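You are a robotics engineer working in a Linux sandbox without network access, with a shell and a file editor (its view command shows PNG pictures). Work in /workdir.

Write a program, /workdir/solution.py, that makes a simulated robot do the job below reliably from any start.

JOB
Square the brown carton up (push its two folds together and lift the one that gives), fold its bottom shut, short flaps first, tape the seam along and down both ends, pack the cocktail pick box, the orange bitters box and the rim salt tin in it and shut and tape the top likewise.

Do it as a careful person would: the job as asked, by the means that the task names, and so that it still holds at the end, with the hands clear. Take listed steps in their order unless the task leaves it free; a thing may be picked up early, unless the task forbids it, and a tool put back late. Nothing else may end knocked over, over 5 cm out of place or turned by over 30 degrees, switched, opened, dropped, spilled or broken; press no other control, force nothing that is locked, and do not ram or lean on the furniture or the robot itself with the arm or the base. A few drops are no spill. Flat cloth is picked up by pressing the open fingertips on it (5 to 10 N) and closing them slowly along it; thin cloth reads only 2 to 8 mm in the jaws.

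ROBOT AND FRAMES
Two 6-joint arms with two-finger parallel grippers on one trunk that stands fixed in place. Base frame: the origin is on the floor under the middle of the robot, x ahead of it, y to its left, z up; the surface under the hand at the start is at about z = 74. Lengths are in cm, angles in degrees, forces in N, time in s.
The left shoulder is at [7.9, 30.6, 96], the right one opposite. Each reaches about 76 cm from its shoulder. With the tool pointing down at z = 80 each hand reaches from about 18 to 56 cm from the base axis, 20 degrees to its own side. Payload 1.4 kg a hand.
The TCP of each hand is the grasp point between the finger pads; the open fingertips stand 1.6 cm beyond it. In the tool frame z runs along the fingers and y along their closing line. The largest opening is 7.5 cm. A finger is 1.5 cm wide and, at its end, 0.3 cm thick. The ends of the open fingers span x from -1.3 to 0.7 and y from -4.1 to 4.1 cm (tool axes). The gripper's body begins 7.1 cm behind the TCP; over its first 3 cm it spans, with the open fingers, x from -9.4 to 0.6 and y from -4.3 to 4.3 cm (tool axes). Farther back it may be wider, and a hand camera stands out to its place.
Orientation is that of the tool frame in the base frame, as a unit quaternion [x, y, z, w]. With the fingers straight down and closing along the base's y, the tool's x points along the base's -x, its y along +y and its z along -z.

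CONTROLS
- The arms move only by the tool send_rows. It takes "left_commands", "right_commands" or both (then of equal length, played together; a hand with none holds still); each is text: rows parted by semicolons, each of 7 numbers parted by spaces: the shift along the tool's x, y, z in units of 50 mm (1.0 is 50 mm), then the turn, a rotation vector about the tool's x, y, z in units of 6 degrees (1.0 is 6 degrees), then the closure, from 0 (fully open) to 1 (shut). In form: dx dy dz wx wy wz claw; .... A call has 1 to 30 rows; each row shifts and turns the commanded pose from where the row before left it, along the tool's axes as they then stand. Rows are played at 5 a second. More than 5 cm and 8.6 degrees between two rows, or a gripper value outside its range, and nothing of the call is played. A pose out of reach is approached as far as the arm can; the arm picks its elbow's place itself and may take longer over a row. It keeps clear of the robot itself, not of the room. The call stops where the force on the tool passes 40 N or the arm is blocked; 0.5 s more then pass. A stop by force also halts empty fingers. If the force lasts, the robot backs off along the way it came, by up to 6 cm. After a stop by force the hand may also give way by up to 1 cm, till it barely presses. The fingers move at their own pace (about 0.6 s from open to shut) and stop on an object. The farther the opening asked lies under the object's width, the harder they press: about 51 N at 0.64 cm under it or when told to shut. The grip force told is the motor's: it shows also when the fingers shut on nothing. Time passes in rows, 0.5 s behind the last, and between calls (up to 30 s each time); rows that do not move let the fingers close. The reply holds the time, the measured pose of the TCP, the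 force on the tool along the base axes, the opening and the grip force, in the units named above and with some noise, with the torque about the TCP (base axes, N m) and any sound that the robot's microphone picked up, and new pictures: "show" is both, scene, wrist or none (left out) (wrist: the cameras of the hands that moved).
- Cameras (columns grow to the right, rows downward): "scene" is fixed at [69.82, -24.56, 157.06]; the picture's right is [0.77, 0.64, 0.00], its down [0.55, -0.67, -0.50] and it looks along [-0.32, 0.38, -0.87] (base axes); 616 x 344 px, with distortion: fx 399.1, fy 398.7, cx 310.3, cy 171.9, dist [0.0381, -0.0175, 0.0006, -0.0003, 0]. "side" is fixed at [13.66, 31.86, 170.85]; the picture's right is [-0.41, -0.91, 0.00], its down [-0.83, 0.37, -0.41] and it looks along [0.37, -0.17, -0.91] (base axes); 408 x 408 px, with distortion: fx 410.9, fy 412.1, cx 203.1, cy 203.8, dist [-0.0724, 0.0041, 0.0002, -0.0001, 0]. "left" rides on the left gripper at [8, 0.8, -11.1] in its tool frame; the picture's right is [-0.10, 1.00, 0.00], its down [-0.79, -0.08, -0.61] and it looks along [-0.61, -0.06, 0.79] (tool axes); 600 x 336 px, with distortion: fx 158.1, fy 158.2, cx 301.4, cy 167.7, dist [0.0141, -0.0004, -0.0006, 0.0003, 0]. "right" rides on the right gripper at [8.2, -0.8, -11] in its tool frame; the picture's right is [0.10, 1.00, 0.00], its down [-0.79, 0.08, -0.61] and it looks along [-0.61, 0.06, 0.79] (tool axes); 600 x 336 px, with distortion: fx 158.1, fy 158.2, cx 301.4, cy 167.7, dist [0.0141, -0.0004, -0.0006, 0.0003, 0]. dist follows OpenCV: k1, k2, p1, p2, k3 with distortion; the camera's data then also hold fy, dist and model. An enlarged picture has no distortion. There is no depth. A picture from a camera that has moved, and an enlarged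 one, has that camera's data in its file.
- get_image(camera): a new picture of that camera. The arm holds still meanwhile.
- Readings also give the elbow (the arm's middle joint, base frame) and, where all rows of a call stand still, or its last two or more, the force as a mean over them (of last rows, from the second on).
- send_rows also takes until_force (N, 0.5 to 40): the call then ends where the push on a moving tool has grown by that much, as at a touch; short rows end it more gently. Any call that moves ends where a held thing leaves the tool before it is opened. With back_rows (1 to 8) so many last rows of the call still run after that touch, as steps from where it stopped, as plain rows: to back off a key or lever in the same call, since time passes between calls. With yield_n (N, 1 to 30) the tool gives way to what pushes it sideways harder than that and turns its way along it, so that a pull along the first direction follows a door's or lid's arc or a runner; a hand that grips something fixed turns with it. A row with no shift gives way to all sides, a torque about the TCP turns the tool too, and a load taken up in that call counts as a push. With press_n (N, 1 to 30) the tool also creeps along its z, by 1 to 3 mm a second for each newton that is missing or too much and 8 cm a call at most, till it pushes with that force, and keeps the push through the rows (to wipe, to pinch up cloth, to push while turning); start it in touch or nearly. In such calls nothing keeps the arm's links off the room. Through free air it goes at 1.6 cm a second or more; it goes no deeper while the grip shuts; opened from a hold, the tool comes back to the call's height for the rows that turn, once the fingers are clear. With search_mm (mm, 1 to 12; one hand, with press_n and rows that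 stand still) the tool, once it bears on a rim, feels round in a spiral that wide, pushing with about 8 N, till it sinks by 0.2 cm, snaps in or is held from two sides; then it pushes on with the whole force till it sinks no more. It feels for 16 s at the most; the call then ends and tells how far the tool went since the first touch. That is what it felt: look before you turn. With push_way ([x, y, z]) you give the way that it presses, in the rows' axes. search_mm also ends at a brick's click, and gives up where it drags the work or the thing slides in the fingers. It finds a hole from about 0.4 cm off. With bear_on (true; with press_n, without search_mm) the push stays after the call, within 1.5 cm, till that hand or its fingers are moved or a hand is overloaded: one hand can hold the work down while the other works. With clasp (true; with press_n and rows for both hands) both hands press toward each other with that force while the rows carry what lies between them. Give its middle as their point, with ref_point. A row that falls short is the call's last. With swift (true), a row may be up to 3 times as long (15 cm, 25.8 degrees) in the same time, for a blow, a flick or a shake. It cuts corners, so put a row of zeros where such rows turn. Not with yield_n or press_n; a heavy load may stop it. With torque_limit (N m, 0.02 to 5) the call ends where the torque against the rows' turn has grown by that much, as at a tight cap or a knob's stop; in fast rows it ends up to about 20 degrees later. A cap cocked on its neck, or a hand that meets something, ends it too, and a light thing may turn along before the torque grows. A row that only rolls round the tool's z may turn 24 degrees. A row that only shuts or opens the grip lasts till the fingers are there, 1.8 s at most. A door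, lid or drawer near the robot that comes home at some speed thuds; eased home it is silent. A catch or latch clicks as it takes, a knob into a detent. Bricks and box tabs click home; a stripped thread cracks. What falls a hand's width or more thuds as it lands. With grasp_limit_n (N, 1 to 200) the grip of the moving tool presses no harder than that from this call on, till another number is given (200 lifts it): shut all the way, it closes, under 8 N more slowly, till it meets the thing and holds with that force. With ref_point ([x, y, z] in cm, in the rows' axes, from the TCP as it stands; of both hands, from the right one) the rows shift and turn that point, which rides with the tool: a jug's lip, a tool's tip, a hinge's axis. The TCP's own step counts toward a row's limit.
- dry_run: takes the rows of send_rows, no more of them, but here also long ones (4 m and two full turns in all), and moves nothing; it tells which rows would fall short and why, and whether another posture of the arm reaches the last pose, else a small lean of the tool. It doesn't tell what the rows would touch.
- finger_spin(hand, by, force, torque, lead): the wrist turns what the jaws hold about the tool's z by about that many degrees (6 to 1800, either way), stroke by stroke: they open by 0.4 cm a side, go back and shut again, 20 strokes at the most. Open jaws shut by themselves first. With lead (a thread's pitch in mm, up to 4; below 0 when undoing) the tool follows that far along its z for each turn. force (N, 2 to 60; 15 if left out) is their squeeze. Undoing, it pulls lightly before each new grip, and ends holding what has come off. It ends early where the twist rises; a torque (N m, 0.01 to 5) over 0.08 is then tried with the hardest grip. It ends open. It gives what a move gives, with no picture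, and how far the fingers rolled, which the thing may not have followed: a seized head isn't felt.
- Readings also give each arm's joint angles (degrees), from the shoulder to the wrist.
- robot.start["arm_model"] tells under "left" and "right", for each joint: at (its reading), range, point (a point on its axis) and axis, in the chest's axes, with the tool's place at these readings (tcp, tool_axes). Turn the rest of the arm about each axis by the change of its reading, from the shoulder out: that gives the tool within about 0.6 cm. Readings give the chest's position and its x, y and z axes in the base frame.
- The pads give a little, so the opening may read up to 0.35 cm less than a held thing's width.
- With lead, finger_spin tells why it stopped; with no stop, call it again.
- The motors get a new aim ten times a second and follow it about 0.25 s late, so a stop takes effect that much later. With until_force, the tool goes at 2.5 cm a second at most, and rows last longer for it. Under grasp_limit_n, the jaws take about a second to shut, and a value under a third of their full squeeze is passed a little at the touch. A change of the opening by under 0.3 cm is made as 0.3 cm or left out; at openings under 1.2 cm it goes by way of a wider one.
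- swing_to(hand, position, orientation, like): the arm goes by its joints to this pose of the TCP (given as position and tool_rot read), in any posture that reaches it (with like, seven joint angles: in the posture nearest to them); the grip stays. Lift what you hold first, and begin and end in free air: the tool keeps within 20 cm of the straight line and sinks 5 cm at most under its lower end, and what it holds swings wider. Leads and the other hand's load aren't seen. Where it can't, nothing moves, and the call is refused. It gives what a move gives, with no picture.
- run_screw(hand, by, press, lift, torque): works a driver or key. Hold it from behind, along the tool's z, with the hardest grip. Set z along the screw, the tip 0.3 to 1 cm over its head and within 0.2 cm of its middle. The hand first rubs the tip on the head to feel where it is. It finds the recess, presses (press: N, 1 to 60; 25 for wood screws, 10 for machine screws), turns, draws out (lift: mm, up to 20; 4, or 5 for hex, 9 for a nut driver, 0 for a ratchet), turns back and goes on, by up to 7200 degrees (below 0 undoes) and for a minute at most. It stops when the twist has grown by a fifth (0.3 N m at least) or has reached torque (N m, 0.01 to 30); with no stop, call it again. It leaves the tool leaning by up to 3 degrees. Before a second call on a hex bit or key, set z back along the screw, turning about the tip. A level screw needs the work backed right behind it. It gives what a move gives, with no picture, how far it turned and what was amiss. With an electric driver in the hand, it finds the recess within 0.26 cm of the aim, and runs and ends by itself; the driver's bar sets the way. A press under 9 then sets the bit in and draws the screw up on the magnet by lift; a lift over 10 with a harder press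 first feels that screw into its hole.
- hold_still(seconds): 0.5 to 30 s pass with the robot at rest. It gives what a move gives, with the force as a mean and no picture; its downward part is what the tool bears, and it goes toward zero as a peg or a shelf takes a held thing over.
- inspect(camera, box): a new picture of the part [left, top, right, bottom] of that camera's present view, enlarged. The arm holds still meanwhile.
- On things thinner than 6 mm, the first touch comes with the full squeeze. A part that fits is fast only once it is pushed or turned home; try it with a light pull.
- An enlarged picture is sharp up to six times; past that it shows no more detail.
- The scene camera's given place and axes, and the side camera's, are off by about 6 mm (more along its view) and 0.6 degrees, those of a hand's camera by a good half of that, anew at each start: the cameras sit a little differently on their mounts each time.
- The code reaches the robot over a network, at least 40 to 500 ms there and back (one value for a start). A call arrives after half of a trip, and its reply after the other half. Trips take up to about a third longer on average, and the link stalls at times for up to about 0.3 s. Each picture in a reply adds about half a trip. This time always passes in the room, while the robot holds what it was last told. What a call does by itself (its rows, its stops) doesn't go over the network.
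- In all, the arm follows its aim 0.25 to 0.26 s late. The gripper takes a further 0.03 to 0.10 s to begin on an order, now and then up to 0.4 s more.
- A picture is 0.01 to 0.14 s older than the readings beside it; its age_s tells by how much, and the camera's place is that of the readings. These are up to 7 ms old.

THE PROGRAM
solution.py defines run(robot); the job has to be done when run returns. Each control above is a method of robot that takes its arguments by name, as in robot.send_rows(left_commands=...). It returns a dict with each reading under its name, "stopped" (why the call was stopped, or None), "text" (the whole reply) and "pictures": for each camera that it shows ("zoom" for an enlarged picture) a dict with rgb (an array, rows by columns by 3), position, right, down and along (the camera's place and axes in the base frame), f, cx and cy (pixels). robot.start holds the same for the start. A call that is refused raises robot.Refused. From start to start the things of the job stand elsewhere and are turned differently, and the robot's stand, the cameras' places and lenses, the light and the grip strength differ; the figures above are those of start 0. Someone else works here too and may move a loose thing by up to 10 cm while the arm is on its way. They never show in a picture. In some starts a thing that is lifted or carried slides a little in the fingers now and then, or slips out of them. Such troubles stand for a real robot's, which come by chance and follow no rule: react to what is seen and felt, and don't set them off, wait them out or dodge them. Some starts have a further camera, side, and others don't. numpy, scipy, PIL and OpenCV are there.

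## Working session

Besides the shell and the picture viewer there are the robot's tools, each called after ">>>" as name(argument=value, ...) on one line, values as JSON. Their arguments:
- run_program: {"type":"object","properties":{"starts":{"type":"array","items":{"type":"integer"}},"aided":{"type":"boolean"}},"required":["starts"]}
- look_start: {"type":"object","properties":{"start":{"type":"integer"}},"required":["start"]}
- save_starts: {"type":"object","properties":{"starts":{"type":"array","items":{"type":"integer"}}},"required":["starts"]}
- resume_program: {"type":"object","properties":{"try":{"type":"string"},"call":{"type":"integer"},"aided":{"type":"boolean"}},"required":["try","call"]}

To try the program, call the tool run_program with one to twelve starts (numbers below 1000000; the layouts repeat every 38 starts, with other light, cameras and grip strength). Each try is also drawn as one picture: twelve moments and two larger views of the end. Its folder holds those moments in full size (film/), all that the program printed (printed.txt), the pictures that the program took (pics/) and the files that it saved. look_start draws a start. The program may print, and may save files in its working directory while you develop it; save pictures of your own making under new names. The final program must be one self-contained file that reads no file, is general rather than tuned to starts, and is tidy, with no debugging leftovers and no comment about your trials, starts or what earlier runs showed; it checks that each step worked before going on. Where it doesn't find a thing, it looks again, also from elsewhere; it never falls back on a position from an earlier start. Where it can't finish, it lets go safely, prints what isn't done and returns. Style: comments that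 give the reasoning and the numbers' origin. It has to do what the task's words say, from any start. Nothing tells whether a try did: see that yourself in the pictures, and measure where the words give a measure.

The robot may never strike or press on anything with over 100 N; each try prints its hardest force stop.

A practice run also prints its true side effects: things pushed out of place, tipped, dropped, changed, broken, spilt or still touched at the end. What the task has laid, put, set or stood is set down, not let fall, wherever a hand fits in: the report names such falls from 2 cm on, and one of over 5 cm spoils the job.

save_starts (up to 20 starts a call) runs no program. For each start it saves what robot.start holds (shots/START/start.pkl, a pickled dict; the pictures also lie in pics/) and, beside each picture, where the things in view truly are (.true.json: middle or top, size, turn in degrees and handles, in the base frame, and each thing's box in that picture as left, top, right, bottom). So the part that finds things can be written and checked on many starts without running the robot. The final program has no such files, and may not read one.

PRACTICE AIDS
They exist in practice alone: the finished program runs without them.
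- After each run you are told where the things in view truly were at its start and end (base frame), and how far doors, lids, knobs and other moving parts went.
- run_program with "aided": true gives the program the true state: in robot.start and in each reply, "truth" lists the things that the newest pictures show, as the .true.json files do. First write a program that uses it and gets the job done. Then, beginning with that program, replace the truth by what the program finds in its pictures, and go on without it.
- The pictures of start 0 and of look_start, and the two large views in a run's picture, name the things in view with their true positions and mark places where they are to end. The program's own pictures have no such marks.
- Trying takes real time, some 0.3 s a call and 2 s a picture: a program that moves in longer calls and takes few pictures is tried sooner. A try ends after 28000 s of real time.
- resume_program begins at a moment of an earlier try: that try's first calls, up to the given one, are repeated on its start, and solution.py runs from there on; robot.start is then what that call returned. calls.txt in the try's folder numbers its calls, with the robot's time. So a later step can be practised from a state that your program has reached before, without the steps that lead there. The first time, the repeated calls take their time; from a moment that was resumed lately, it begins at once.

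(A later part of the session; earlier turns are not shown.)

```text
truly, at the end (base frame, cm): brown carton middle [34.1, -15.3, 79.2], turned -148.0 degrees; cocktail pick box middle [52.3, 1.2, 76.0], turned 44.0 degrees; brown carton inside top [30.0, -8.8, 74.8], turned -148.0 degrees; orange bitters box middle [46.1, 7.7, 76.9], turned 44.0 degrees; rim salt tin middle [58.8, -5.6, 76.8], turned 44.0 degrees; brown carton right top flap middle [20.7, -14.6, 87.7], turned to 0.3 degrees (shut 90.0, open 0.0); brown carton front top flap middle [34.1, -15.3, 88.1], turned to 0.3 degrees (shut 90.0, open 0.0); brown carton back top flap middle [25.5, -2.6, 88.1], turned to 0.4 degrees (shut 90.0, open 0.0); brown carton right wall middle [20.7, -14.6, 79.2], turned to 87.4 degrees (shut 90.0, open 0.0); brown carton left top flap middle [38.9, -3.3, 87.7], turned to -0.7 degrees (shut 90.0, open 0.0); brown carton back wall middle [25.5, -2.6, 79.2], turned to 92.6 degrees (shut 90.0, open 0.0); brown carton right bottom flap middle [23.8, -12.4, 74.6], turned to 89.9 degrees (shut 90.0, open 0.0); brown carton front bottom flap middle [32.1, -12.1, 74.2], turned to 90.1 degrees (shut 90.0, open 0.0); brown carton left wall middle [38.9, -3.3, 79.2], turned to 87.4 degrees (shut 90.0, open 0.0); brown carton back bottom flap middle [27.5, -5.8, 74.2], turned to 90.2 degrees (shut 90.0, open 0.0); brown carton left bottom flap middle [35.7, -5.5, 74.6], turned to 89.9 degrees (shut 90.0, open 0.0)
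truly, parts that move: brown carton left top flap turns from 90 (shut) to 0 (open) degrees: 0 at the start, -5.8 to 0 on the way, -0.7 at the end; brown carton front top flap turns from 90 (shut) to 0 (open) degrees: 0 at the start, -0.2 to 6.4 on the way, 0.3 at the end; brown carton left bottom flap turns from 90 (shut) to 0 (open) degrees: 0 at the start, -1.3 to 153.3 on the way, 89.9 at the end; brown carton back top flap turns from 90 (shut) to 0 (open) degrees: 0 at the start, -2.4 to 2.4 on the way, 0.4 at the end; brown carton front bottom flap turns from 90 (shut) to 0 (open) degrees: 0 at the start, 0 to 90.4 on the way, 90.1 at the end; brown carton left wall turns from 90 (shut) to 0 (open) degrees: 2 at the start, 2 to 135 on the way, 87.4 at the end; brown carton back wall turns from 90 (shut) to 0 (open) degrees: 178 at the start, 45 to 178 on the way, 92.6 at the end; brown carton back bottom flap turns from 90 (shut) to 0 (open) degrees: 0 at the start, -1.2 to 90.4 on the way, 90.2 at the end

start 468: the program ran to its end; ended at 783 s after 322 calls; force stops 0; side effects: none; picture: runs/108_start468/film.png
truly, at the start (base frame, cm): brown carton middle [32.1, 25.4, 74.2], turned -44.0 degrees; cocktail pick box middle [13.7, 52.9, 76.0], turned 42.0 degrees; brown carton inside top [28.9, 22.2, 81.8], turned -44.0 degrees; orange bitters box middle [7.7, 59.6, 76.9], turned 42.0 degrees; rim salt tin middle [19.9, 45.9, 76.8], turned 42.0 degrees; brown carton back bottom flap middle [36.6, 8.5, 75.1], turned to 0.0 degrees (shut 90.0, open 0.0); brown carton right bottom flap middle [39.0, 6.7, 74.4], turned to -0.0 degrees (shut 90.0, open 0.0); gift board middle [14.0, 52.5, 74.4], turned 42.0 degrees; brown carton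 front bottom flap middle [25.9, 19.0, 74.2], turned to 0.0 degrees (shut 90.0, open 0.0); brown carton left bottom flap middle [24.0, 21.4, 74.8], turned to 0.0 degrees (shut 90.0, open 0.0); brown carton back wall middle [42.8, 14.9, 75.1], turned to 178.0 degrees (shut 90.0, open 0.0); brown carton right wall middle [45.0, 12.8, 74.4], turned to 2.0 degrees (shut 90.0, open 0.0); brown carton left wall middle [29.9, 27.5, 74.8], turned to 2.0 degrees (shut 90.0, open 0.0); brown carton back top flap middle [49.0, 21.3, 75.1], turned to 0.0 degrees (shut 90.0, open 0.0); brown carton right top flap middle [50.9, 18.9, 74.4], turned to -0.0 degrees (shut 90.0, open 0.0); brown carton front top flap middle [38.2, 31.7, 74.2], turned to 0.0 degrees (shut 90.0, open 0.0)
truly, at the end (base frame, cm): brown carton middle [38.6, 22.0, 86.6], turned 6.0 degrees; cocktail pick box middle [13.7, 52.9, 76.0], turned 42.0 degrees; brown carton inside top [37.8, 29.7, 91.1], turned 6.0 degrees; orange bitters box middle [7.7, 59.6, 76.9], turned 42.0 degrees; rim salt tin middle [19.9, 45.9, 76.8], turned 42.0 degrees; brown carton left bottom flap middle [31.3, 28.8, 91.2], turned to 91.7 degrees (shut 90.0, open 0.0); brown carton back bottom flap middle [37.9, 34.4, 94.0], turned to 52.6 degrees (shut 90.0, open 0.0); brown carton front bottom flap middle [38.3, 25.1, 94.0], turned to 52.7 degrees (shut 90.0, open 0.0); brown carton left wall middle [27.4, 28.6, 86.6], turned to 87.6 degrees (shut 90.0, open 0.0); brown carton right bottom flap middle [44.9, 30.6, 91.1], turned to 93.3 degrees (shut 90.0, open 0.0); brown carton back wall middle [37.6, 37.4, 86.6], turned to 92.4 degrees (shut 90.0, open 0.0); brown carton right wall middle [48.7, 30.9, 86.6], turned to 87.6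 degrees (shut 90.0, open 0.0); brown carton left top flap middle [27.4, 28.6, 78.2], turned to -0.1 degrees (shut 90.0, open 0.0); brown carton back top flap middle [37.6, 37.3, 77.8], turned to 1.9 degrees (shut 90.0, open 0.0); brown carton front top flap middle [38.6, 22.0, 77.8], turned to -0.0 degrees (shut 90.0, open 0.0); brown carton right top flap middle [48.7, 30.8, 78.2], turned to 0.0 degrees (shut 90.0, open 0.0)
truly, parts that move: brown carton back bottom flap turns from 90 (shut) to 0 (open) degrees: 0 at the start, -8 to 90.4 on the way, 52.6 at the end; brown carton right bottom flap turns from 90 (shut) to 0 (open) degrees: -0 at the start, -0 to 155.2 on the way, 93.3 at the end; brown carton front bottom flap turns from 90 (shut) to 0 (open) degrees: 0 at the start, 0 to 90.4 on the way, 52.7 at the end; brown carton left bottom flap turns from 90 (shut) to 0 (open) degrees: 0 at the start, 0 to 152.5 on the way, 91.7 at the end; brown carton back wall turns from 90 (shut) to 0 (open) degrees: 178 at the start, 45 to 178 on the way, 92.4 at the end; brown carton right wall turns from 90 (shut) to 0 (open) degrees: 2 at the start, 2 to 135 on the way, 87.6 at the end; brown carton left wall turns from 90 (shut) to 0 (open) degrees: 2 at the start, 2 to 135 on the way, 87.6 at the end; brown carton back top flap turns from 90 (shut) to 0 (open) degrees: 0 at the start, 0 to 11 on the way, 1.9 at the end

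start 470: the program ran to its end; ended at 847 s after 413 calls; force stops 0; side effects: none; picture: runs/108_start470/film.png
truly, at the start (base frame, cm): cocktail pick box middle [52.9, 39.5, 76.0], turned 87.0 degrees; brown carton inside top [43.2, 16.7, 81.8], turned -76.0 degrees; orange bitters box middle [43.9, 39.9, 76.9], turned 87.0 degrees; rim salt tin middle [62.2, 39.1, 76.8], turned 87.0 degrees; brown carton back bottom flap middle [42.5, 1.1, 75.1], turned to 0.0 degrees (shut 90.0, open 0.0); brown carton front bottom flap middle [38.9, 15.7, 74.2], turned to 0.0 degrees (shut 90.0, open 0.0); brown carton left bottom flap middle [38.6, 18.7, 74.8], turned to 0.0 degrees (shut 90.0, open 0.0); brown carton back wall middle [51.1, 3.2, 75.1], turned to 178.0 degrees (shut 90.0, open 0.0); gift board middle [53.4, 39.5, 74.4], turned 87.0 degrees; brown carton left wall middle [46.9, 20.7, 74.8], turned to 2.0 degrees (shut 90.0, open 0.0); brown carton back top flap middle [59.7, 5.3, 75.1], turned to 0.0 degrees (shut 90.0, open 0.0); brown carton left top flap middle [55.1, 22.7, 74.8], turned to 0.0 degrees (shut 90.0, open 0.0); brown carton front top flap middle [56.2, 19.8, 74.2], turned to 0.0 degrees (shut 90.0, open 0.0); red tape gun middle [55.4, -22.3, 77.8], turned -5.0 degrees; tape gun board middle [55.8, -22.7, 74.4], turned -95.0 degrees
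truly, at the end (base frame, cm): brown carton middle [46.7, 5.7, 90.1], turned -34.0 degrees; cocktail pick box middle [52.9, 39.5, 76.0], turned 87.0 degrees; brown carton inside top [46.9, 6.0, 81.2], turned -34.0 degrees; orange bitters box middle [43.9, 39.9, 76.9], turned 87.0 degrees; rim salt tin middle [62.2, 39.1, 76.8], turned 87.0 degrees; brown carton front top flap middle [42.3, -0.8, 94.2], turned to 0.7 degrees (shut 90.0, open 0.0); brown carton left top flap middle [31.9, 2.4, 87.3], turned to -0.0 degrees (shut 90.0, open 0.0); brown carton left wall middle [36.1, 8.6, 83.3], turned to 87.4 degrees (shut 90.0, open 0.0); brown carton back top flap middle [38.8, -7.1, 80.7], turned to 0.0 degrees (shut 90.0, open 0.0); brown carton right top flap middle [49.6, -9.7, 87.3], turned to -0.4 degrees (shut 90.0, open 0.0); brown carton left bottom flap middle [41.7, 9.9, 81.3], turned to 90.5 degrees (shut 90.0, open 0.0); brown carton front bottom flap middle [48.2, 7.9, 84.3], turned to 90.2 degrees (shut 90.0, open 0.0); brown carton back wall middle [43.2, -0.6, 76.5], turned to 92.6 degrees (shut 90.0, open 0.0); brown carton right wall middle [53.8, -3.5, 83.3], turned to 87.4 degrees (shut 90.0, open 0.0); brown carton back bottom flap middle [46.7, 4.5, 77.5], turned to 90.3 degrees (shut 90.0, open 0.0); brown carton right bottom flap middle [52.9, 1.9, 81.0], turned to 92.1 degrees (shut 90.0, open 0.0)
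truly, parts that move: brown carton back bottom flap turns from 90 (shut) to 0 (open) degrees: 0 at the start, 0 to 90.4 on the way, 90.3 at the end; brown carton front bottom flap turns from 90 (shut) to 0 (open) degrees: 0 at the start, 0 to 90.4 on the way, 90.2 at the end; brown carton left bottom flap turns from 90 (shut) to 0 (open) degrees: 0 at the start, 0 to 153.2 on the way, 90.5 at the end; brown carton back wall turns from 90 (shut) to 0 (open) degrees: 178 at the start, 45 to 178 on the way, 92.6 at the end; brown carton left wall turns from 90 (shut) to 0 (open) degrees: 2 at the start, 2 to 135 on the way, 87.4 at the end; brown carton back top flap turns from 90 (shut) to 0 (open) degrees: 0 at the start, -1.5 to 3.6 on the way, 0 at the end; brown carton left top flap turns from 90 (shut) to 0 (open) degrees: 0 at the start, 0 to 0 on the way, -0 at the end; brown carton front top flap turns from 90 (shut) to 0 (open) degrees: 0 at the start, -1.2 to 2.9 on the way, 0.7 at the end

start 473: the program ran to its end; ended at 1501 s after 698 calls; force stops 0; side effects: none; picture: runs/108_start473/film.png
truly, at the start (base frame, cm): brown carton middle [27.7, 2.5, 74.2], turned -70.0 degrees; cocktail pick box middle [42.8, 29.4, 76.0], turned 69.0 degrees; brown carton inside top [23.5, 0.9, 81.8], turned -70.0 degrees; orange bitters box middle [34.4, 32.6, 76.9], turned 69.0 degrees; rim salt tin middle [51.5, 26.1, 76.8], turned 69.0 degrees; brown carton left wall middle [26.6, 5.3, 74.8], turned to 2.0 degrees (shut 90.0, open 0.0); brown carton back wall middle [32.9, -11.6, 75.1], turned to 178.0 degrees (shut 90.0, open 0.0); brown carton front bottom flap middle [19.3, -0.6, 74.2], turned to 0.0 degrees (shut 90.0,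 open 0.0); brown carton left bottom flap middle [18.6, 2.3, 74.8], turned to 0.0 degrees (shut 90.0, open 0.0); brown carton back bottom flap middle [24.6, -14.7, 75.1], turned to 0.0 degrees (shut 90.0, open 0.0); brown carton front top flap middle [36.0, 5.6, 74.2], turned to 0.0 degrees (shut 90.0, open 0.0); brown carton left top flap middle [34.6, 8.3, 74.8], turned to 0.0 degrees (shut 90.0, open 0.0); brown carton back top flap middle [41.2, -8.5, 75.1], turned to 0.0 degrees (shut 90.0, open 0.0); gift board middle [43.3, 29.2, 74.4], turned 69.0 degrees; carton leaflet middle [62.8, -10.0, 87.3], turned -108.0 degrees; red tape gun middle [33.8, -43.1, 77.8], turned 1.0 degrees
truly, at the end (base frame, cm): brown carton middle [42.6, -7.8, 79.2], turned -67.0 degrees; brown carton back top flap middle [32.2, -12.8, 84.3], turned to 90.2 degrees (shut 90.0, open 0.0); brown carton right top flap middle [38.2, -17.4, 83.9], turned to 90.0 degrees (shut 90.0, open 0.0); brown carton left top flap middle [33.1, -4.6, 83.9], turned to 90.0 degrees (shut 90.0, open 0.0); brown carton front top flap middle [39.1, -9.2, 84.3], turned to 90.3 degrees (shut 90.0, open 0.0); brown carton back wall middle [28.7, -14.3, 79.2], turned to 92.6 degrees (shut 90.0, open 0.0); brown carton right wall middle [39.8, -20.9, 79.2], turned to 87.4 degrees (shut 90.0, open 0.0); brown carton left wall middle [31.5, -1.2, 79.2], turned to 87.4 degrees (shut 90.0, open 0.0); red tape gun middle [33.9, -43.1, 77.8], turned 2.0 degrees; tape gun board middle [34.3, -43.4, 74.4], turned -89.0 degrees; gift board middle [43.3, 29.2, 74.4], turned 69.0 degrees; carton leaflet middle [63.4, -10.2, 87.3], turned -108.0 degrees
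truly, parts that move: brown carton left wall turns from 90 (shut) to 0 (open) degrees: 2 at the start, 2 to 135 on the way, 87.4 at the end; brown carton back wall turns from 90 (shut) to 0 (open) degrees: 178 at the start, 45 to 178 on the way, 92.6 at the end; brown carton front bottom flap turns from 90 (shut) to 0 (open) degrees: 0 at the start, -10.1 to 90.4 on the way, 90 at the end; brown carton left bottom flap turns from 90 (shut) to 0 (open) degrees: 0 at the start, 0 to 156 on the way, 89.7 at the end; brown carton back bottom flap turns from 90 (shut) to 0 (open) degrees: 0 at the start, 0 to 90.4 on the way, 90 at the end; brown carton front top flap turns from 90 (shut) to 0 (open) degrees: 0 at the start, -0.2 to 90.5 on the way, 90.3 at the end; brown carton left top flap turns from 90 (shut) to 0 (open) degrees: 0 at the start, 0 to 120.3 on the way, 90 at the end; brown carton back top flap turns from 90 (shut) to 0 (open) degrees: 0 at the start, -2.4 to 90.3 on the way, 90.2 at the end

start 475: the program ran to its end; ended at 1570 s after 752 calls; force stops 0; side effects: none; picture: runs/108_start475/film.png
truly, at the start (base frame, cm): brown carton middle [45.0, 10.5, 74.2], turned -66.0 degrees; cocktail pick box middle [51.6, 47.6, 76.0], turned -18.0 degrees; brown carton inside top [40.9, 8.7, 81.8], turned -66.0 degrees; orange bitters box middle [54.5, 56.1, 76.9], turned -18.0 degrees; rim salt tin middle [48.7, 38.7, 76.8], turned -18.0 degrees; brown carton front bottom flap middle [36.9, 6.9, 74.2], turned to 0.0 degrees (shut 90.0, open 0.0); brown carton left bottom flap middle [36.0, 9.8, 74.8], turned to 0.0 degrees (shut 90.0, open 0.0); brown carton back bottom flap middle [43.1, -6.8, 75.1], turned to 0.0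 degrees (shut 90.0, open 0.0); brown carton left wall middle [43.8, 13.3, 74.8], turned to 2.0 degrees (shut 90.0, open 0.0); brown carton back wall middle [51.2, -3.1, 75.1], turned to 178.0 degrees (shut 90.0, open 0.0); brown carton left top flap middle [51.5, 16.8, 74.8], turned to 0.0 degrees (shut 90.0, open 0.0); brown carton front top flap middle [53.1, 14.2, 74.2], turned to 0.0 degrees (shut 90.0, open 0.0); brown carton back top flap middle [59.3, 0.5, 75.1], turned to 0.0 degrees (shut 90.0, open 0.0); gift board middle [51.5, 47.1, 74.4], turned -18.0 degrees; red tape gun middle [49.0, -31.1, 77.8], turned 4.0 degrees; tape gun board middle [49.5, -31.4, 74.4], turned -86.0 degrees
truly, at the end (base frame, cm): brown carton middle [46.3, 16.2, 79.2], turned -17.0 degrees; brown carton left top flap middle [37.8, 10.8, 83.9], turned to 90.0 degrees (shut 90.0, open 0.0); brown carton left wall middle [34.1, 11.8, 79.2], turned to 87.9 degrees (shut 90.0, open 0.0); brown carton front top flap middle [45.2, 12.5, 84.3], turned to 90.4 degrees (shut 90.0, open 0.0); brown carton back top flap middle [43.5, 5.0, 84.3], turned to 90.2 degrees (shut 90.0, open 0.0); brown carton right top flap middle [50.9, 6.6, 83.9], turned to 90.3 degrees (shut 90.0, open 0.0); brown carton back wall middle [42.4, 1.3, 79.2], turned to 92.1 degrees (shut 90.0, open 0.0); brown carton right wall middle [54.6, 5.7, 79.2], turned to 87.9 degrees (shut 90.0, open 0.0); red tape gun middle [48.5, -30.9, 77.8], turned 4.0 degrees; tape gun board middle [49.5, -31.3, 74.4], turned -86.0 degrees
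truly, parts that move: brown carton front bottom flap turns from 90 (shut) to 0 (open) degrees: 0 at the start, -33.9 to 90.4 on the way, 89.9 at the end; brown carton left bottom flap turns from 90 (shut) to 0 (open) degrees: 0 at the start, 0 to 154.6 on the way, 89.7 at the end; brown carton back bottom flap turns from 90 (shut) to 0 (open) degrees: 0 at the start, 0 to 90.4 on the way, 90 at the end; brown carton left wall turns from 90 (shut) to 0 (open) degrees: 2 at the start, 2 to 135 on the way, 87.9 at the end; brown carton back wall turns from 90 (shut) to 0 (open) degrees: 178 at the start, 45 to 178 on the way, 92.1 at the end; brown carton left top flap turns from 90 (shut) to 0 (open) degrees: 0 at the start, 0 to 121.3 on the way, 90 at the end; brown carton front top flap turns from 90 (shut) to 0 (open) degrees: 0 at the start, -1.3 to 90.4 on the way, 90.4 at the end; brown carton back top flap turns from 90 (shut) to 0 (open) degrees: 0 at the start, -0.6 to 90.3 on the way, 90.2 at the end

start 477: the program ran to its end; ended at 1634 s after 711 calls; force stops 0; side effects: none; picture: runs/108_start477/film.png
truly, at the start (base frame, cm): brown carton middle [34.8, 12.3, 74.2], turned -90.0 degrees; cocktail pick box middle [43.9, 40.0, 76.0], turned -80.0 degrees; brown carton inside top [30.3, 12.3, 81.8], turned -90.0 degrees; orange bitters box middle [52.8, 41.5, 76.9], turned -80.0 degrees; rim salt tin middle [34.7, 38.4, 76.8], turned -80.0 degrees; brown carton back bottom flap middle [25.9, -2.7, 75.1], turned to 0.0 degrees (shut 90.0, open 0.0); brown carton back wall middle [34.8, -2.7, 75.1], turned to 178.0 degrees (shut 90.0, open 0.0); brown carton front bottom flap middle [25.9, 12.3, 74.2], turned to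 0.0 degrees (shut 90.0, open 0.0); brown carton left bottom flap middle [26.3, 15.3, 74.8], turned to 0.0 degrees (shut 90.0, open 0.0); brown carton left wall middle [34.8, 15.3, 74.8], turned to 2.0 degrees (shut 90.0, open 0.0); gift board middle [43.4, 39.9, 74.4], turned -80.0 degrees; brown carton back top flap middle [43.7, -2.7, 75.1], turned to 0.0 degrees (shut 90.0, open 0.0); brown carton front top flap middle [43.7, 12.3, 74.2], turned to 0.0 degrees (shut 90.0, open 0.0); brown carton left top flap middle [43.3, 15.3, 74.8], turned to 0.0 degrees (shut 90.0, open 0.0); red tape gun middle [37.3, -28.9, 77.8], turned 0.0 degrees; tape gun board middle [37.8, -29.2, 74.4], turned -90.0 degrees
truly, at the end (base frame, cm): brown carton middle [46.0, 16.1, 79.2], turned -21.0 degrees; brown carton left top flap middle [37.2, 11.5, 83.9], turned to 90.0 degrees (shut 90.0, open 0.0); brown carton left wall middle [33.6, 12.7, 79.2], turned to 87.4 degrees (shut 90.0, open 0.0); brown carton front top flap middle [44.6, 12.5, 84.3], turned to 90.3 degrees (shut 90.0, open 0.0); brown carton back top flap middle [42.4, 5.1, 84.3], turned to 90.2 degrees (shut 90.0, open 0.0); brown carton right top flap middle [49.8, 6.2, 83.9], turned to 90.1 degrees (shut 90.0, open 0.0); brown carton back wall middle [41.0, 1.6, 79.2], turned to 92.6 degrees (shut 90.0, open 0.0); red tape gun middle [37.7, -28.8, 77.8], turned 0.0 degrees; tape gun board middle [37.8, -29.2, 74.4], turned -90.0 degrees; brown carton right wall middle [53.5, 4.9, 79.2], turned to 87.4 degrees (shut 90.0, open 0.0); gift board middle [43.4, 39.9, 74.4], turned -80.0 degrees
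truly, parts that move: brown carton back bottom flap turns from 90 (shut) to 0 (open) degrees: 0 at the start, 0 to 90.4 on the way, 90 at the end; brown carton back wall turns from 90 (shut) to 0 (open) degrees: 178 at the start, 45 to 178 on the way, 92.6 at the end; brown carton front bottom flap turns from 90 (shut) to 0 (open) degrees: 0 at the start, 0 to 90.4 on the way, 90 at the end; brown carton left bottom flap turns from 90 (shut) to 0 (open) degrees: 0 at the start, 0 to 154.1 on the way, 89.7 at the end; brown carton left wall turns from 90 (shut) to 0 (open) degrees: 2 at the start, 2 to 135 on the way, 87.4 at the end; brown carton back top flap turns from 90 (shut) to 0 (open) degrees: 0 at the start, -4.5 to 90.3 on the way, 90.2 at the end; brown carton front top flap turns from 90 (shut) to 0 (open) degrees: 0 at the start, -2.3 to 90.8 on the way, 90.3 at the end; brown carton left top flap turns from 90 (shut) to 0 (open) degrees: 0 at the start, 0 to 120.1 on the way, 90 at the end

start 484: the program ran to its end; ended at 1680 s after 789 calls; force stops 0; side effects: none; picture: runs/108_start484/film.png
truly, at the start (base frame, cm): cocktail pick box middle [59.5, -10.3, 76.0], turned 17.0 degrees; brown carton inside top [36.2, -23.5, 81.8], turned -144.0 degrees; orange bitters box middle [56.8, -1.7, 76.9], turned 17.0 degrees; rim salt tin middle [62.2, -19.2, 76.8], turned 17.0 degrees; brown carton back bottom flap middle [21.4, -28.6, 75.1], turned to 0.0 degrees (shut 90.0, open 0.0); brown carton back wall middle [26.6, -35.9, 75.1], turned to 178.0 degrees (shut 90.0, open 0.0); brown carton front bottom flap middle [33.6, -19.9, 74.2], turned to 0.0 degrees (shut 90.0, open 0.0); brown carton right bottom flap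 middle [19.2, -30.7, 74.4], turned to -0.0 degrees (shut 90.0, open 0.0); brown carton left bottom flap middle [36.3, -18.5, 74.8], turned to 0.0 degrees (shut 90.0, open 0.0); brown carton left wall middle [41.2, -25.4, 74.8], turned to 2.0 degrees (shut 90.0, open 0.0); brown carton back top flap middle [31.8, -43.1, 75.1], turned to 0.0 degrees (shut 90.0, open 0.0); brown carton front top flap middle [44.0, -34.4, 74.2], turned to 0.0 degrees (shut 90.0, open 0.0); brown carton right top flap middle [29.1, -44.5, 74.4], turned to -0.0 degrees (shut 90.0, open 0.0); brown carton left top flap middle [46.2, -32.3, 74.8], turned to 0.0 degrees (shut 90.0, open 0.0); red tape gun middle [18.5, -56.7, 77.8], turned -37.0 degrees; tape gun board middle [18.7, -57.3, 74.4], turned -127.0 degrees
truly, at the end (base frame, cm): brown carton middle [42.0, -17.6, 79.4], turned 119.0 degrees; brown carton front top flap middle [45.0, -15.9, 84.7], turned to 90.2 degrees (shut 90.0, open 0.0); brown carton right top flap middle [45.1, -7.7, 84.5], turned to 90.0 degrees (shut 90.0, open 0.0); brown carton left top flap middle [51.5, -19.9, 84.7], turned to 90.0 degrees (shut 90.0, open 0.0); brown carton back top flap middle [51.5, -11.7, 85.2], turned to 90.3 degrees (shut 90.0, open 0.0); brown carton right wall middle [43.5, -4.3, 79.7], turned to 87.7 degrees (shut 90.0, open 0.0); brown carton left wall middle [53.7, -23.0, 80.1], turned to 87.7 degrees (shut 90.0, open 0.0); brown carton right bottom flap middle [45.8, -7.5, 75.1], turned to 89.7 degrees (shut 90.0, open 0.0); brown carton back wall middle [55.2, -9.7, 80.4], turned to 92.3 degrees (shut 90.0, open 0.0); brown carton back bottom flap middle [52.2, -11.5, 75.1], turned to 90.0 degrees (shut 90.0, open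 0.0); gift board middle [59.6, -10.7, 74.4], turned 17.0 degrees
truly, parts that move: brown carton back bottom flap turns from 90 (shut) to 0 (open) degrees: 0 at the start, 0 to 90.4 on the way, 90 at the end; brown carton back wall turns from 90 (shut) to 0 (open) degrees: 178 at the start, 45 to 178 on the way, 92.3 at the end; brown carton front bottom flap turns from 90 (shut) to 0 (open) degrees: 0 at the start, -0.1 to 90.4 on the way, 90 at the end; brown carton right bottom flap turns from 90 (shut) to 0 (open) degrees: -0 at the start, -0 to 154.1 on the way, 89.7 at the end; brown carton left bottom flap turns from 90 (shut) to 0 (open) degrees: 0 at the start, 0 to 151.1 on the way, 89.7 at the end; brown carton left wall turns from 90 (shut) to 0 (open) degrees: 2 at the start, 2 to 135 on the way, 87.7 at the end; brown carton back top flap turns from 90 (shut) to 0 (open) degrees: 0 at the start, -0.3 to 90.3 on the way, 90.3 at the end; brown carton front top flap turns from 90 (shut) to 0 (open) degrees: 0 at the start, -0.7 to 90.3 on the way, 90.2 at the end

start 487: the program ran to its end; ended at 1350 s after 654 calls; force stops 0; side effects: none; picture: runs/108_start487/film.png
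truly, at the start (base frame, cm): brown carton middle [34.4, 3.1, 74.2], turned -83.0 degrees; cocktail pick box middle [32.9, 32.6, 76.0], turned 20.0 degrees; brown carton inside top [29.9, 2.6, 81.8], turned -83.0 degrees; orange bitters box middle [29.8, 41.1, 76.9], turned 20.0 degrees; rim salt tin middle [36.1, 23.9, 76.8], turned 20.0 degrees; brown carton left bottom flap middle [25.6, 5.1, 74.8], turned to 0.0 degrees (shut 90.0, open 0.0); brown carton front bottom flap middle [25.6, 2.0, 74.2], turned to 0.0 degrees (shut 90.0, open 0.0); brown carton left wall middle [34.0, 6.1, 74.8], turned to 2.0 degrees (shut 90.0, open 0.0); gift board middle [33.1, 32.2, 74.4], turned 20.0 degrees; brown carton back bottom flap middle [27.4, -12.8, 75.1], turned to 0.0 degrees (shut 90.0, open 0.0); brown carton left top flap middle [42.4, 7.2, 74.8], turned to 0.0 degrees (shut 90.0, open 0.0); brown carton front top flap middle [43.2, 4.3, 74.2], turned to 0.0 degrees (shut 90.0, open 0.0); brown carton back wall middle [36.3, -11.7, 75.1], turned to 178.0 degrees (shut 90.0, open 0.0); brown carton right bottom flap middle [28.2, -15.8, 74.4], turned to -0.0 degrees (shut 90.0, open 0.0); brown carton right wall middle [36.6, -14.7, 74.4], turned to 2.0 degrees (shut 90.0, open 0.0); brown carton back top flap middle [45.1, -10.6, 75.1], turned to 0.0 degrees (shut 90.0, open 0.0)
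truly, at the end (base frame, cm): brown carton middle [48.5, 5.0, 79.2], turned -39.0 degrees; brown carton left top flap middle [38.7, 3.3, 83.9], turned to 90.0 degrees (shut 90.0, open 0.0); brown carton left wall middle [35.6, 5.5, 79.2], turned to 87.4 degrees (shut 90.0, open 0.0); brown carton back top flap middle [41.8, -4.4, 84.3], turned to 90.2 degrees (shut 90.0, open 0.0); brown carton back wall middle [39.3, -7.4, 79.2], turned to 92.6 degrees (shut 90.0, open 0.0); brown carton front top flap middle [46.1, 2.0, 84.3], turned to 90.3 degrees (shut 90.0, open 0.0); brown carton right top flap middle [49.2, -5.7, 83.9], turned to 90.1 degrees (shut 90.0, open 0.0); brown carton left bottom flap middle [38.7, 3.3, 74.5], turned to 89.7 degrees (shut 90.0, open 0.0); gift board middle [33.1, 32.2, 74.4], turned 20.0 degrees; brown carton right wall middle [52.2, -7.9, 79.2], turned to 87.4 degrees (shut 90.0, open 0.0); red tape gun middle [38.2, -42.0, 77.8], turned 18.0 degrees; tape gun board middle [38.7, -42.3, 74.4], turned -73.0 degrees
truly, parts that move: brown carton left bottom flap turns from 90 (shut) to 0 (open) degrees: 0 at the start, 0 to 155.5 on the way, 89.7 at the end; brown carton front bottom flap turns from 90 (shut) to 0 (open) degrees: 0 at the start, 0 to 90.4 on the way, 90 at the end; brown carton left wall turns from 90 (shut) to 0 (open) degrees: 2 at the start, 2 to 135 on the way, 87.4 at the end; brown carton back bottom flap turns from 90 (shut) to 0 (open) degrees: 0 at the start, 0 to 90.4 on the way, 90 at the end; brown carton left top flap turns from 90 (shut) to 0 (open) degrees: 0 at the start, 0 to 121 on the way, 90 at the end; brown carton front top flap turns from 90 (shut) to 0 (open) degrees: 0 at the start,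 -1 to 90.9 on the way, 90.3 at the end; brown carton back wall turns from 90 (shut) to 0 (open) degrees: 178 at the start, 45 to 178 on the way, 92.6 at the end; brown carton right bottom flap turns from 90 (shut) to 0 (open) degrees: -0 at the start, -0 to 152.4 on the way, 89.7 at the end

start 493: the program ran to its end; ended at 1492 s after 705 calls; force stops 0; side effects: none; picture: runs/108_start493/film.png
truly, at the start (base frame, cm): brown carton middle [40.3, 11.5, 74.2], turned -85.0 degrees; cocktail pick box middle [54.3, 41.6, 76.0], turned -30.0 degrees; brown carton inside top [35.8, 11.1, 81.8], turned -85.0 degrees; orange bitters box middle [58.8, 49.4, 76.9], turned -30.0 degrees; rim salt tin middle [49.6, 33.6, 76.8], turned -30.0 degrees; brown carton back bottom flap middle [32.7, -4.2, 75.1], turned to 0.0 degrees (shut 90.0, open 0.0); brown carton front bottom flap middle [31.4, 10.7, 74.2], turned to 0.0 degrees (shut 90.0, open 0.0); brown carton right bottom flap middle [33.3, -7.2, 74.4], turned to -0.0 degrees (shut 90.0, open 0.0); brown carton left bottom flap middle [31.5, 13.8, 74.8], turned to 0.0 degrees (shut 90.0, open 0.0); brown carton back wall middle [41.5, -3.5, 75.1], turned to 178.0 degrees (shut 90.0, open 0.0); brown carton right wall middle [41.8, -6.5, 74.4], turned to 2.0 degrees (shut 90.0, open 0.0); brown carton left wall middle [40.0, 14.5, 74.8], turned to 2.0 degrees (shut 90.0, open 0.0); brown carton back top flap middle [50.4, -2.7, 75.1], turned to 0.0 degrees (shut 90.0, open 0.0); brown carton front top flap middle [49.1, 12.2, 74.2], turned to 0.0 degrees (shut 90.0, open 0.0); brown carton right top flap middle [50.3, -5.7, 74.4], turned to -0.0 degrees (shut 90.0, open 0.0); brown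 carton left top flap middle [48.5, 15.2, 74.8], turned to 0.0 degrees (shut 90.0, open 0.0)
truly, at the end (base frame, cm): brown carton middle [39.6, -2.6, 79.2], turned 139.0 degrees; brown carton front top flap middle [42.1, 0.2, 84.3], turned to 90.2 degrees (shut 90.0, open 0.0); brown carton right top flap middle [39.6, 7.4, 83.9], turned to 90.0 degrees (shut 90.0, open 0.0); brown carton right wall middle [36.8, 10.1, 79.2], turned to 91.5 degrees (shut 90.0, open 0.0); brown carton left top flap middle [50.0, -1.5, 83.7], turned to 92.7 degrees (shut 90.0, open 0.0); brown carton back top flap middle [47.5, 5.8, 84.3], turned to 90.3 degrees (shut 90.0, open 0.0); red tape gun middle [44.0, -31.0, 77.8], turned -14.0 degrees; brown carton back wall middle [50.0, 8.6, 79.2], turned to 88.5 degrees (shut 90.0, open 0.0); brown carton left wall middle [52.9, -4.1, 79.2], turned to 91.5 degrees (shut 90.0, open 0.0); tape gun board middle [43.8, -31.2, 74.4], turned -105.0 degrees; gift board middle [54.0, 41.2, 74.4], turned -30.0 degrees
truly, parts that move: brown carton back bottom flap turns from 90 (shut) to 0 (open) degrees: 0 at the start, 0 to 90.4 on the way, 90 at the end; brown carton front bottom flap turns from 90 (shut) to 0 (open) degrees: 0 at the start, -2 to 90.4 on the way, 90 at the end; brown carton right bottom flap turns from 90 (shut) to 0 (open) degrees: -0 at the start, -0 to 153.7 on the way, 89.7 at the end; brown carton left bottom flap turns from 90 (shut) to 0 (open) degrees: 0 at the start, 0 to 151.3 on the way, 89.7 at the end; brown carton back wall turns from 90 (shut) to 0 (open) degrees: 178 at the start, 45 to 178 on the way, 88.5 at the end; brown carton right wall turns from 90 (shut) to 0 (open) degrees: 2 at the start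, 2 to 135 on the way, 91.5 at the end; brown carton left wall turns from 90 (shut) to 0 (open) degrees: 2 at the start, 2 to 135 on the way, 91.5 at the end; brown carton back top flap turns from 90 (shut) to 0 (open) degrees: 0 at the start, 0 to 90.4 on the way, 90.3 at the end
```

```bash
cd /workdir/dev; ./S 108 130 5
```

```text
108_start458: s0@0 s1@65 s2@97 s3@256 s4@352 s5@412 s6@475 s7@501 s8@527 s9@626 s10@697  1989s cpu 182
716 DONE 2015s
108_start459: s0@0 s1@67 s2@119 s3@252 s4@347 s5@391 s6@469 s7@514 s8@558 s9@674 s10@756  2112s cpu 163
418 MISHAP Trouble('the hands cannot get at the cocktail pick box') reach_for:2165 < lower_in:2639 < put_in:2662
775 DONE 2141s
108_start461: s0@0 s1@64 s2@115 s3@250 s4@344 s5@388 s6@429 s7@453 s8@480 s9@579 s10@676  2189s cpu 309
695 DONE 2215s
108_start465: s0@0 s1@79 s2@320 s3@454 s4@548 s5@591  1180s cpu 94
165 BLOCKED row 10 (row 10: the arm would meet the robot's body; short by 0.4 cm and 1.0 degrees) |C 29.7 -10.6 74.2 y -86.0 t 0 W
207 BLOCKED row 13 (row 13: the arm would meet the robot's body; short by 0.8 cm and 3.0 degrees) |C 29.5 -10.2 74.2 y -84.0 t 0 W
635 MISHAP Trouble('the cocktail pick box lies too close to the carton') make_room:2301 < within_reach:2309 < lower_in:2638 < put_
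671 MISHAP Trouble('the cocktail pick box lies too close to the carton') make_room:2301 < within_reach:2309 < lower_in:2638 < put_
692 fetch cocktail pick box 0.20 False
108_start468: s0@0 s1@64 s2@115 s3@294  692s cpu 101
294 position -1 0.20 False
294 position -1 0.20 False
294 position -1 0.20 False
294 MISHAP Trouble('there is no room for taping') lay_out:2550 < tape_seam:2556
302 position -1 0.20 False
108_start470: s0@0 s1@64 s2@115 s3@278 s4@371  896s cpu 75
387 MISHAP Trouble('the carton does not look as it should') look:1394 < carry:1580 < stand_up:1668 < turn_over:2064
393 MISHAP Trouble('the carton does not look as it should') look:1394
397 MISHAP Trouble('the carton does not look as it should') look:1394
401 MISHAP Trouble('the carton does not look as it should') look:1394
405 MISHAP Trouble('the carton does not look as it should') look:1394
108_start473: s0@0 s1@66 s2@116 s3@236 s4@343 s5@389 s6@447 s7@471 s8@498 s9@597 s10@673  2349s cpu 461
692 DONE 2375s
108_start475: s0@0 s1@66 s2@100 s3@271 s4@365 s5@409 s6@471 s7@517 s8@543 s9@642 s10@728  2090s cpu 231
747 DONE 2117s
108_start477: s0@0 s1@64 s2@97 s3@235 s4@376 s5@422 s6@466 s7@491 s8@517 s9@616 s10@687  1998s cpu 139
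706 DONE 2028s
108_start484: s0@0 s1@64 s2@117 s3@277 s4@374 s5@405 s6@454 s7@498 s8@546 s9@676 s10@764  2241s cpu 247
783 DONE 2266s
108_start487: s0@0 s1@64 s2@114 s3@249 s4@339 s5@368 s6@413 s7@437 s8@463 s9@563 s10@630  1936s cpu 230
649 DONE 1961s
108_start493: s0@0 s1@63 s2@95 s3@230 s4@325 s5@371 s6@434 s7@480 s8@508 s9@607 s10@680  2024s cpu 206
699 DONE 2053s
```

```bash
cd /workdir/dev; wc -l ../src/*.py; ./A 108_start470 365 420 220 | head -90
```

```text
   130 ../src/a_geometry.py
   129 ../src/b_arms.py
   153 ../src/c_things.py
   224 ../src/d_seeing.py
    77 ../src/e_paths.py
   128 ../src/f_rig.py
   268 ../src/g_bench.py
   229 ../src/h_survey.py
   331 ../src/i_carton.py
   230 ../src/j_square.py
   165 ../src/k_fold.py
   246 ../src/l_handle.py
   262 ../src/m_tape.py
    93 ../src/n_pack.py
    42 ../src/z_job.py
  2707 total
368 look [7.9 6.8] [0.1 -0.2] 86.95 0.9 |C 43.1 -1.3 86.6 y -29.0 t 90 W 87 b 92 93 90 90 t 0 - 1 0
368 tape ratio 2.04 scene side left right
368 tape ratio 1.93 scene side left right
368 tape ratio 2.29 left
371 tape ratio 2.07 right
371 == s4 turn it over 896s cpu 75
371 carry it 0.97
379 |C 42.9 -1.4 86.9 y -29.0 t 90 W 88 b 92 93 90 90 t 0 0 1 0
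381 |C 46.1 4.3 90.9 y -37.0 t 157 W 87 b 90 92 90 90 t 0 0 1 0
387 look [3. 1. 3. 2.3 1.9 1.5 1.6 2.3 1.4 1.4 1.6 0.9 0.1 1.5 0.9 1.6 0.7 0.7 1.1 0.4 0.2 0. 1. 0.4 0.1 0.] [-0.9 -0.9] 92.56 5.6 |C 46.7 5.7 90.1 y -34.0 t 152 W 87 b 90 92 90 90 t 0 0 1 0
387 MISHAP Troublethe carton does not look as it should look:1394 < carry:1580 < stand_up:1668 < turn_over:2064
393 look [3.4 3.4 2.4 2.5 1.4 1. 0.2 0.7 -0.3 1.5 0.8 0.4 0.5 1.2 0.6 0.2 0.4 1.1 0.6 0.2 0.4] [-0.8 -0.9] 92.72 5.7 |C 46.7 5.7 90.1 y -34.0 t 152 W 87 b 90 92 90 90 t 0 0 1 0
393 MISHAP Troublethe carton does not look as it should look:1394
397 look [3.3 3.3 2.5 2.6 1.5 1. 0.2 0.8 -0.3 1.4 0.7 0.4 0.4 1.3 0.7 0.2 0.2 1.1 0.7 0.2 0.2] [-0.8 -0.9] 92.72 5.7 |C 46.7 5.7 90.1 y -34.0 t 152 W 87 b 90 92 90 90 t 0 0 1 0
397 MISHAP Troublethe carton does not look as it should look:1394
401 look [3.3 3.3 2.4 2.5 1.5 1. 0.2 0.7 -0.3 1.4 0.7 0.5 0.5 1.1 0.7 0.3 0.2 1.2 0.7 0.2 0.3] [-0.8 -0.9] 92.72 5.7 |C 46.7 5.7 90.1 y -34.0 t 152 W 87 b 90 92 90 90 t 0 0 1 0
401 MISHAP Troublethe carton does not look as it should look:1394
405 look [3.3 3.3 2.5 2.5 1.5 1. 0.1 0.7 -0.3 1.4 0.4 0.4 0.5 1.1 0.6 0.3 0.2 1.1 0.7 0.3 0.1] [-0.8 -0.9] 92.71 5.7 |C 46.7 5.7 90.1 y -34.0 t 152 W 87 b 90 92 90 90 t 0 0 1 0
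405 MISHAP Troublethe carton does not look as it should look:1394
409 look [3.5 3.4 2.6 2.6 1.5 1.1 0.2 0.7 -0.3 1.4 0.8 0.4 0.4 1.2 0.7 0.2 0.7 1.2 0.6 0.3 0.4] [-0.8 -0.9] 92.71 5.7 |C 46.7 5.7 90.1 y -34.0 t 152 W 87 b 90 92 90 90 t 0 0 1 0
409 MISHAP Troublethe carton does not look as it should look:1394
409 GAVE UP turn it over the carton does not look as it should
```

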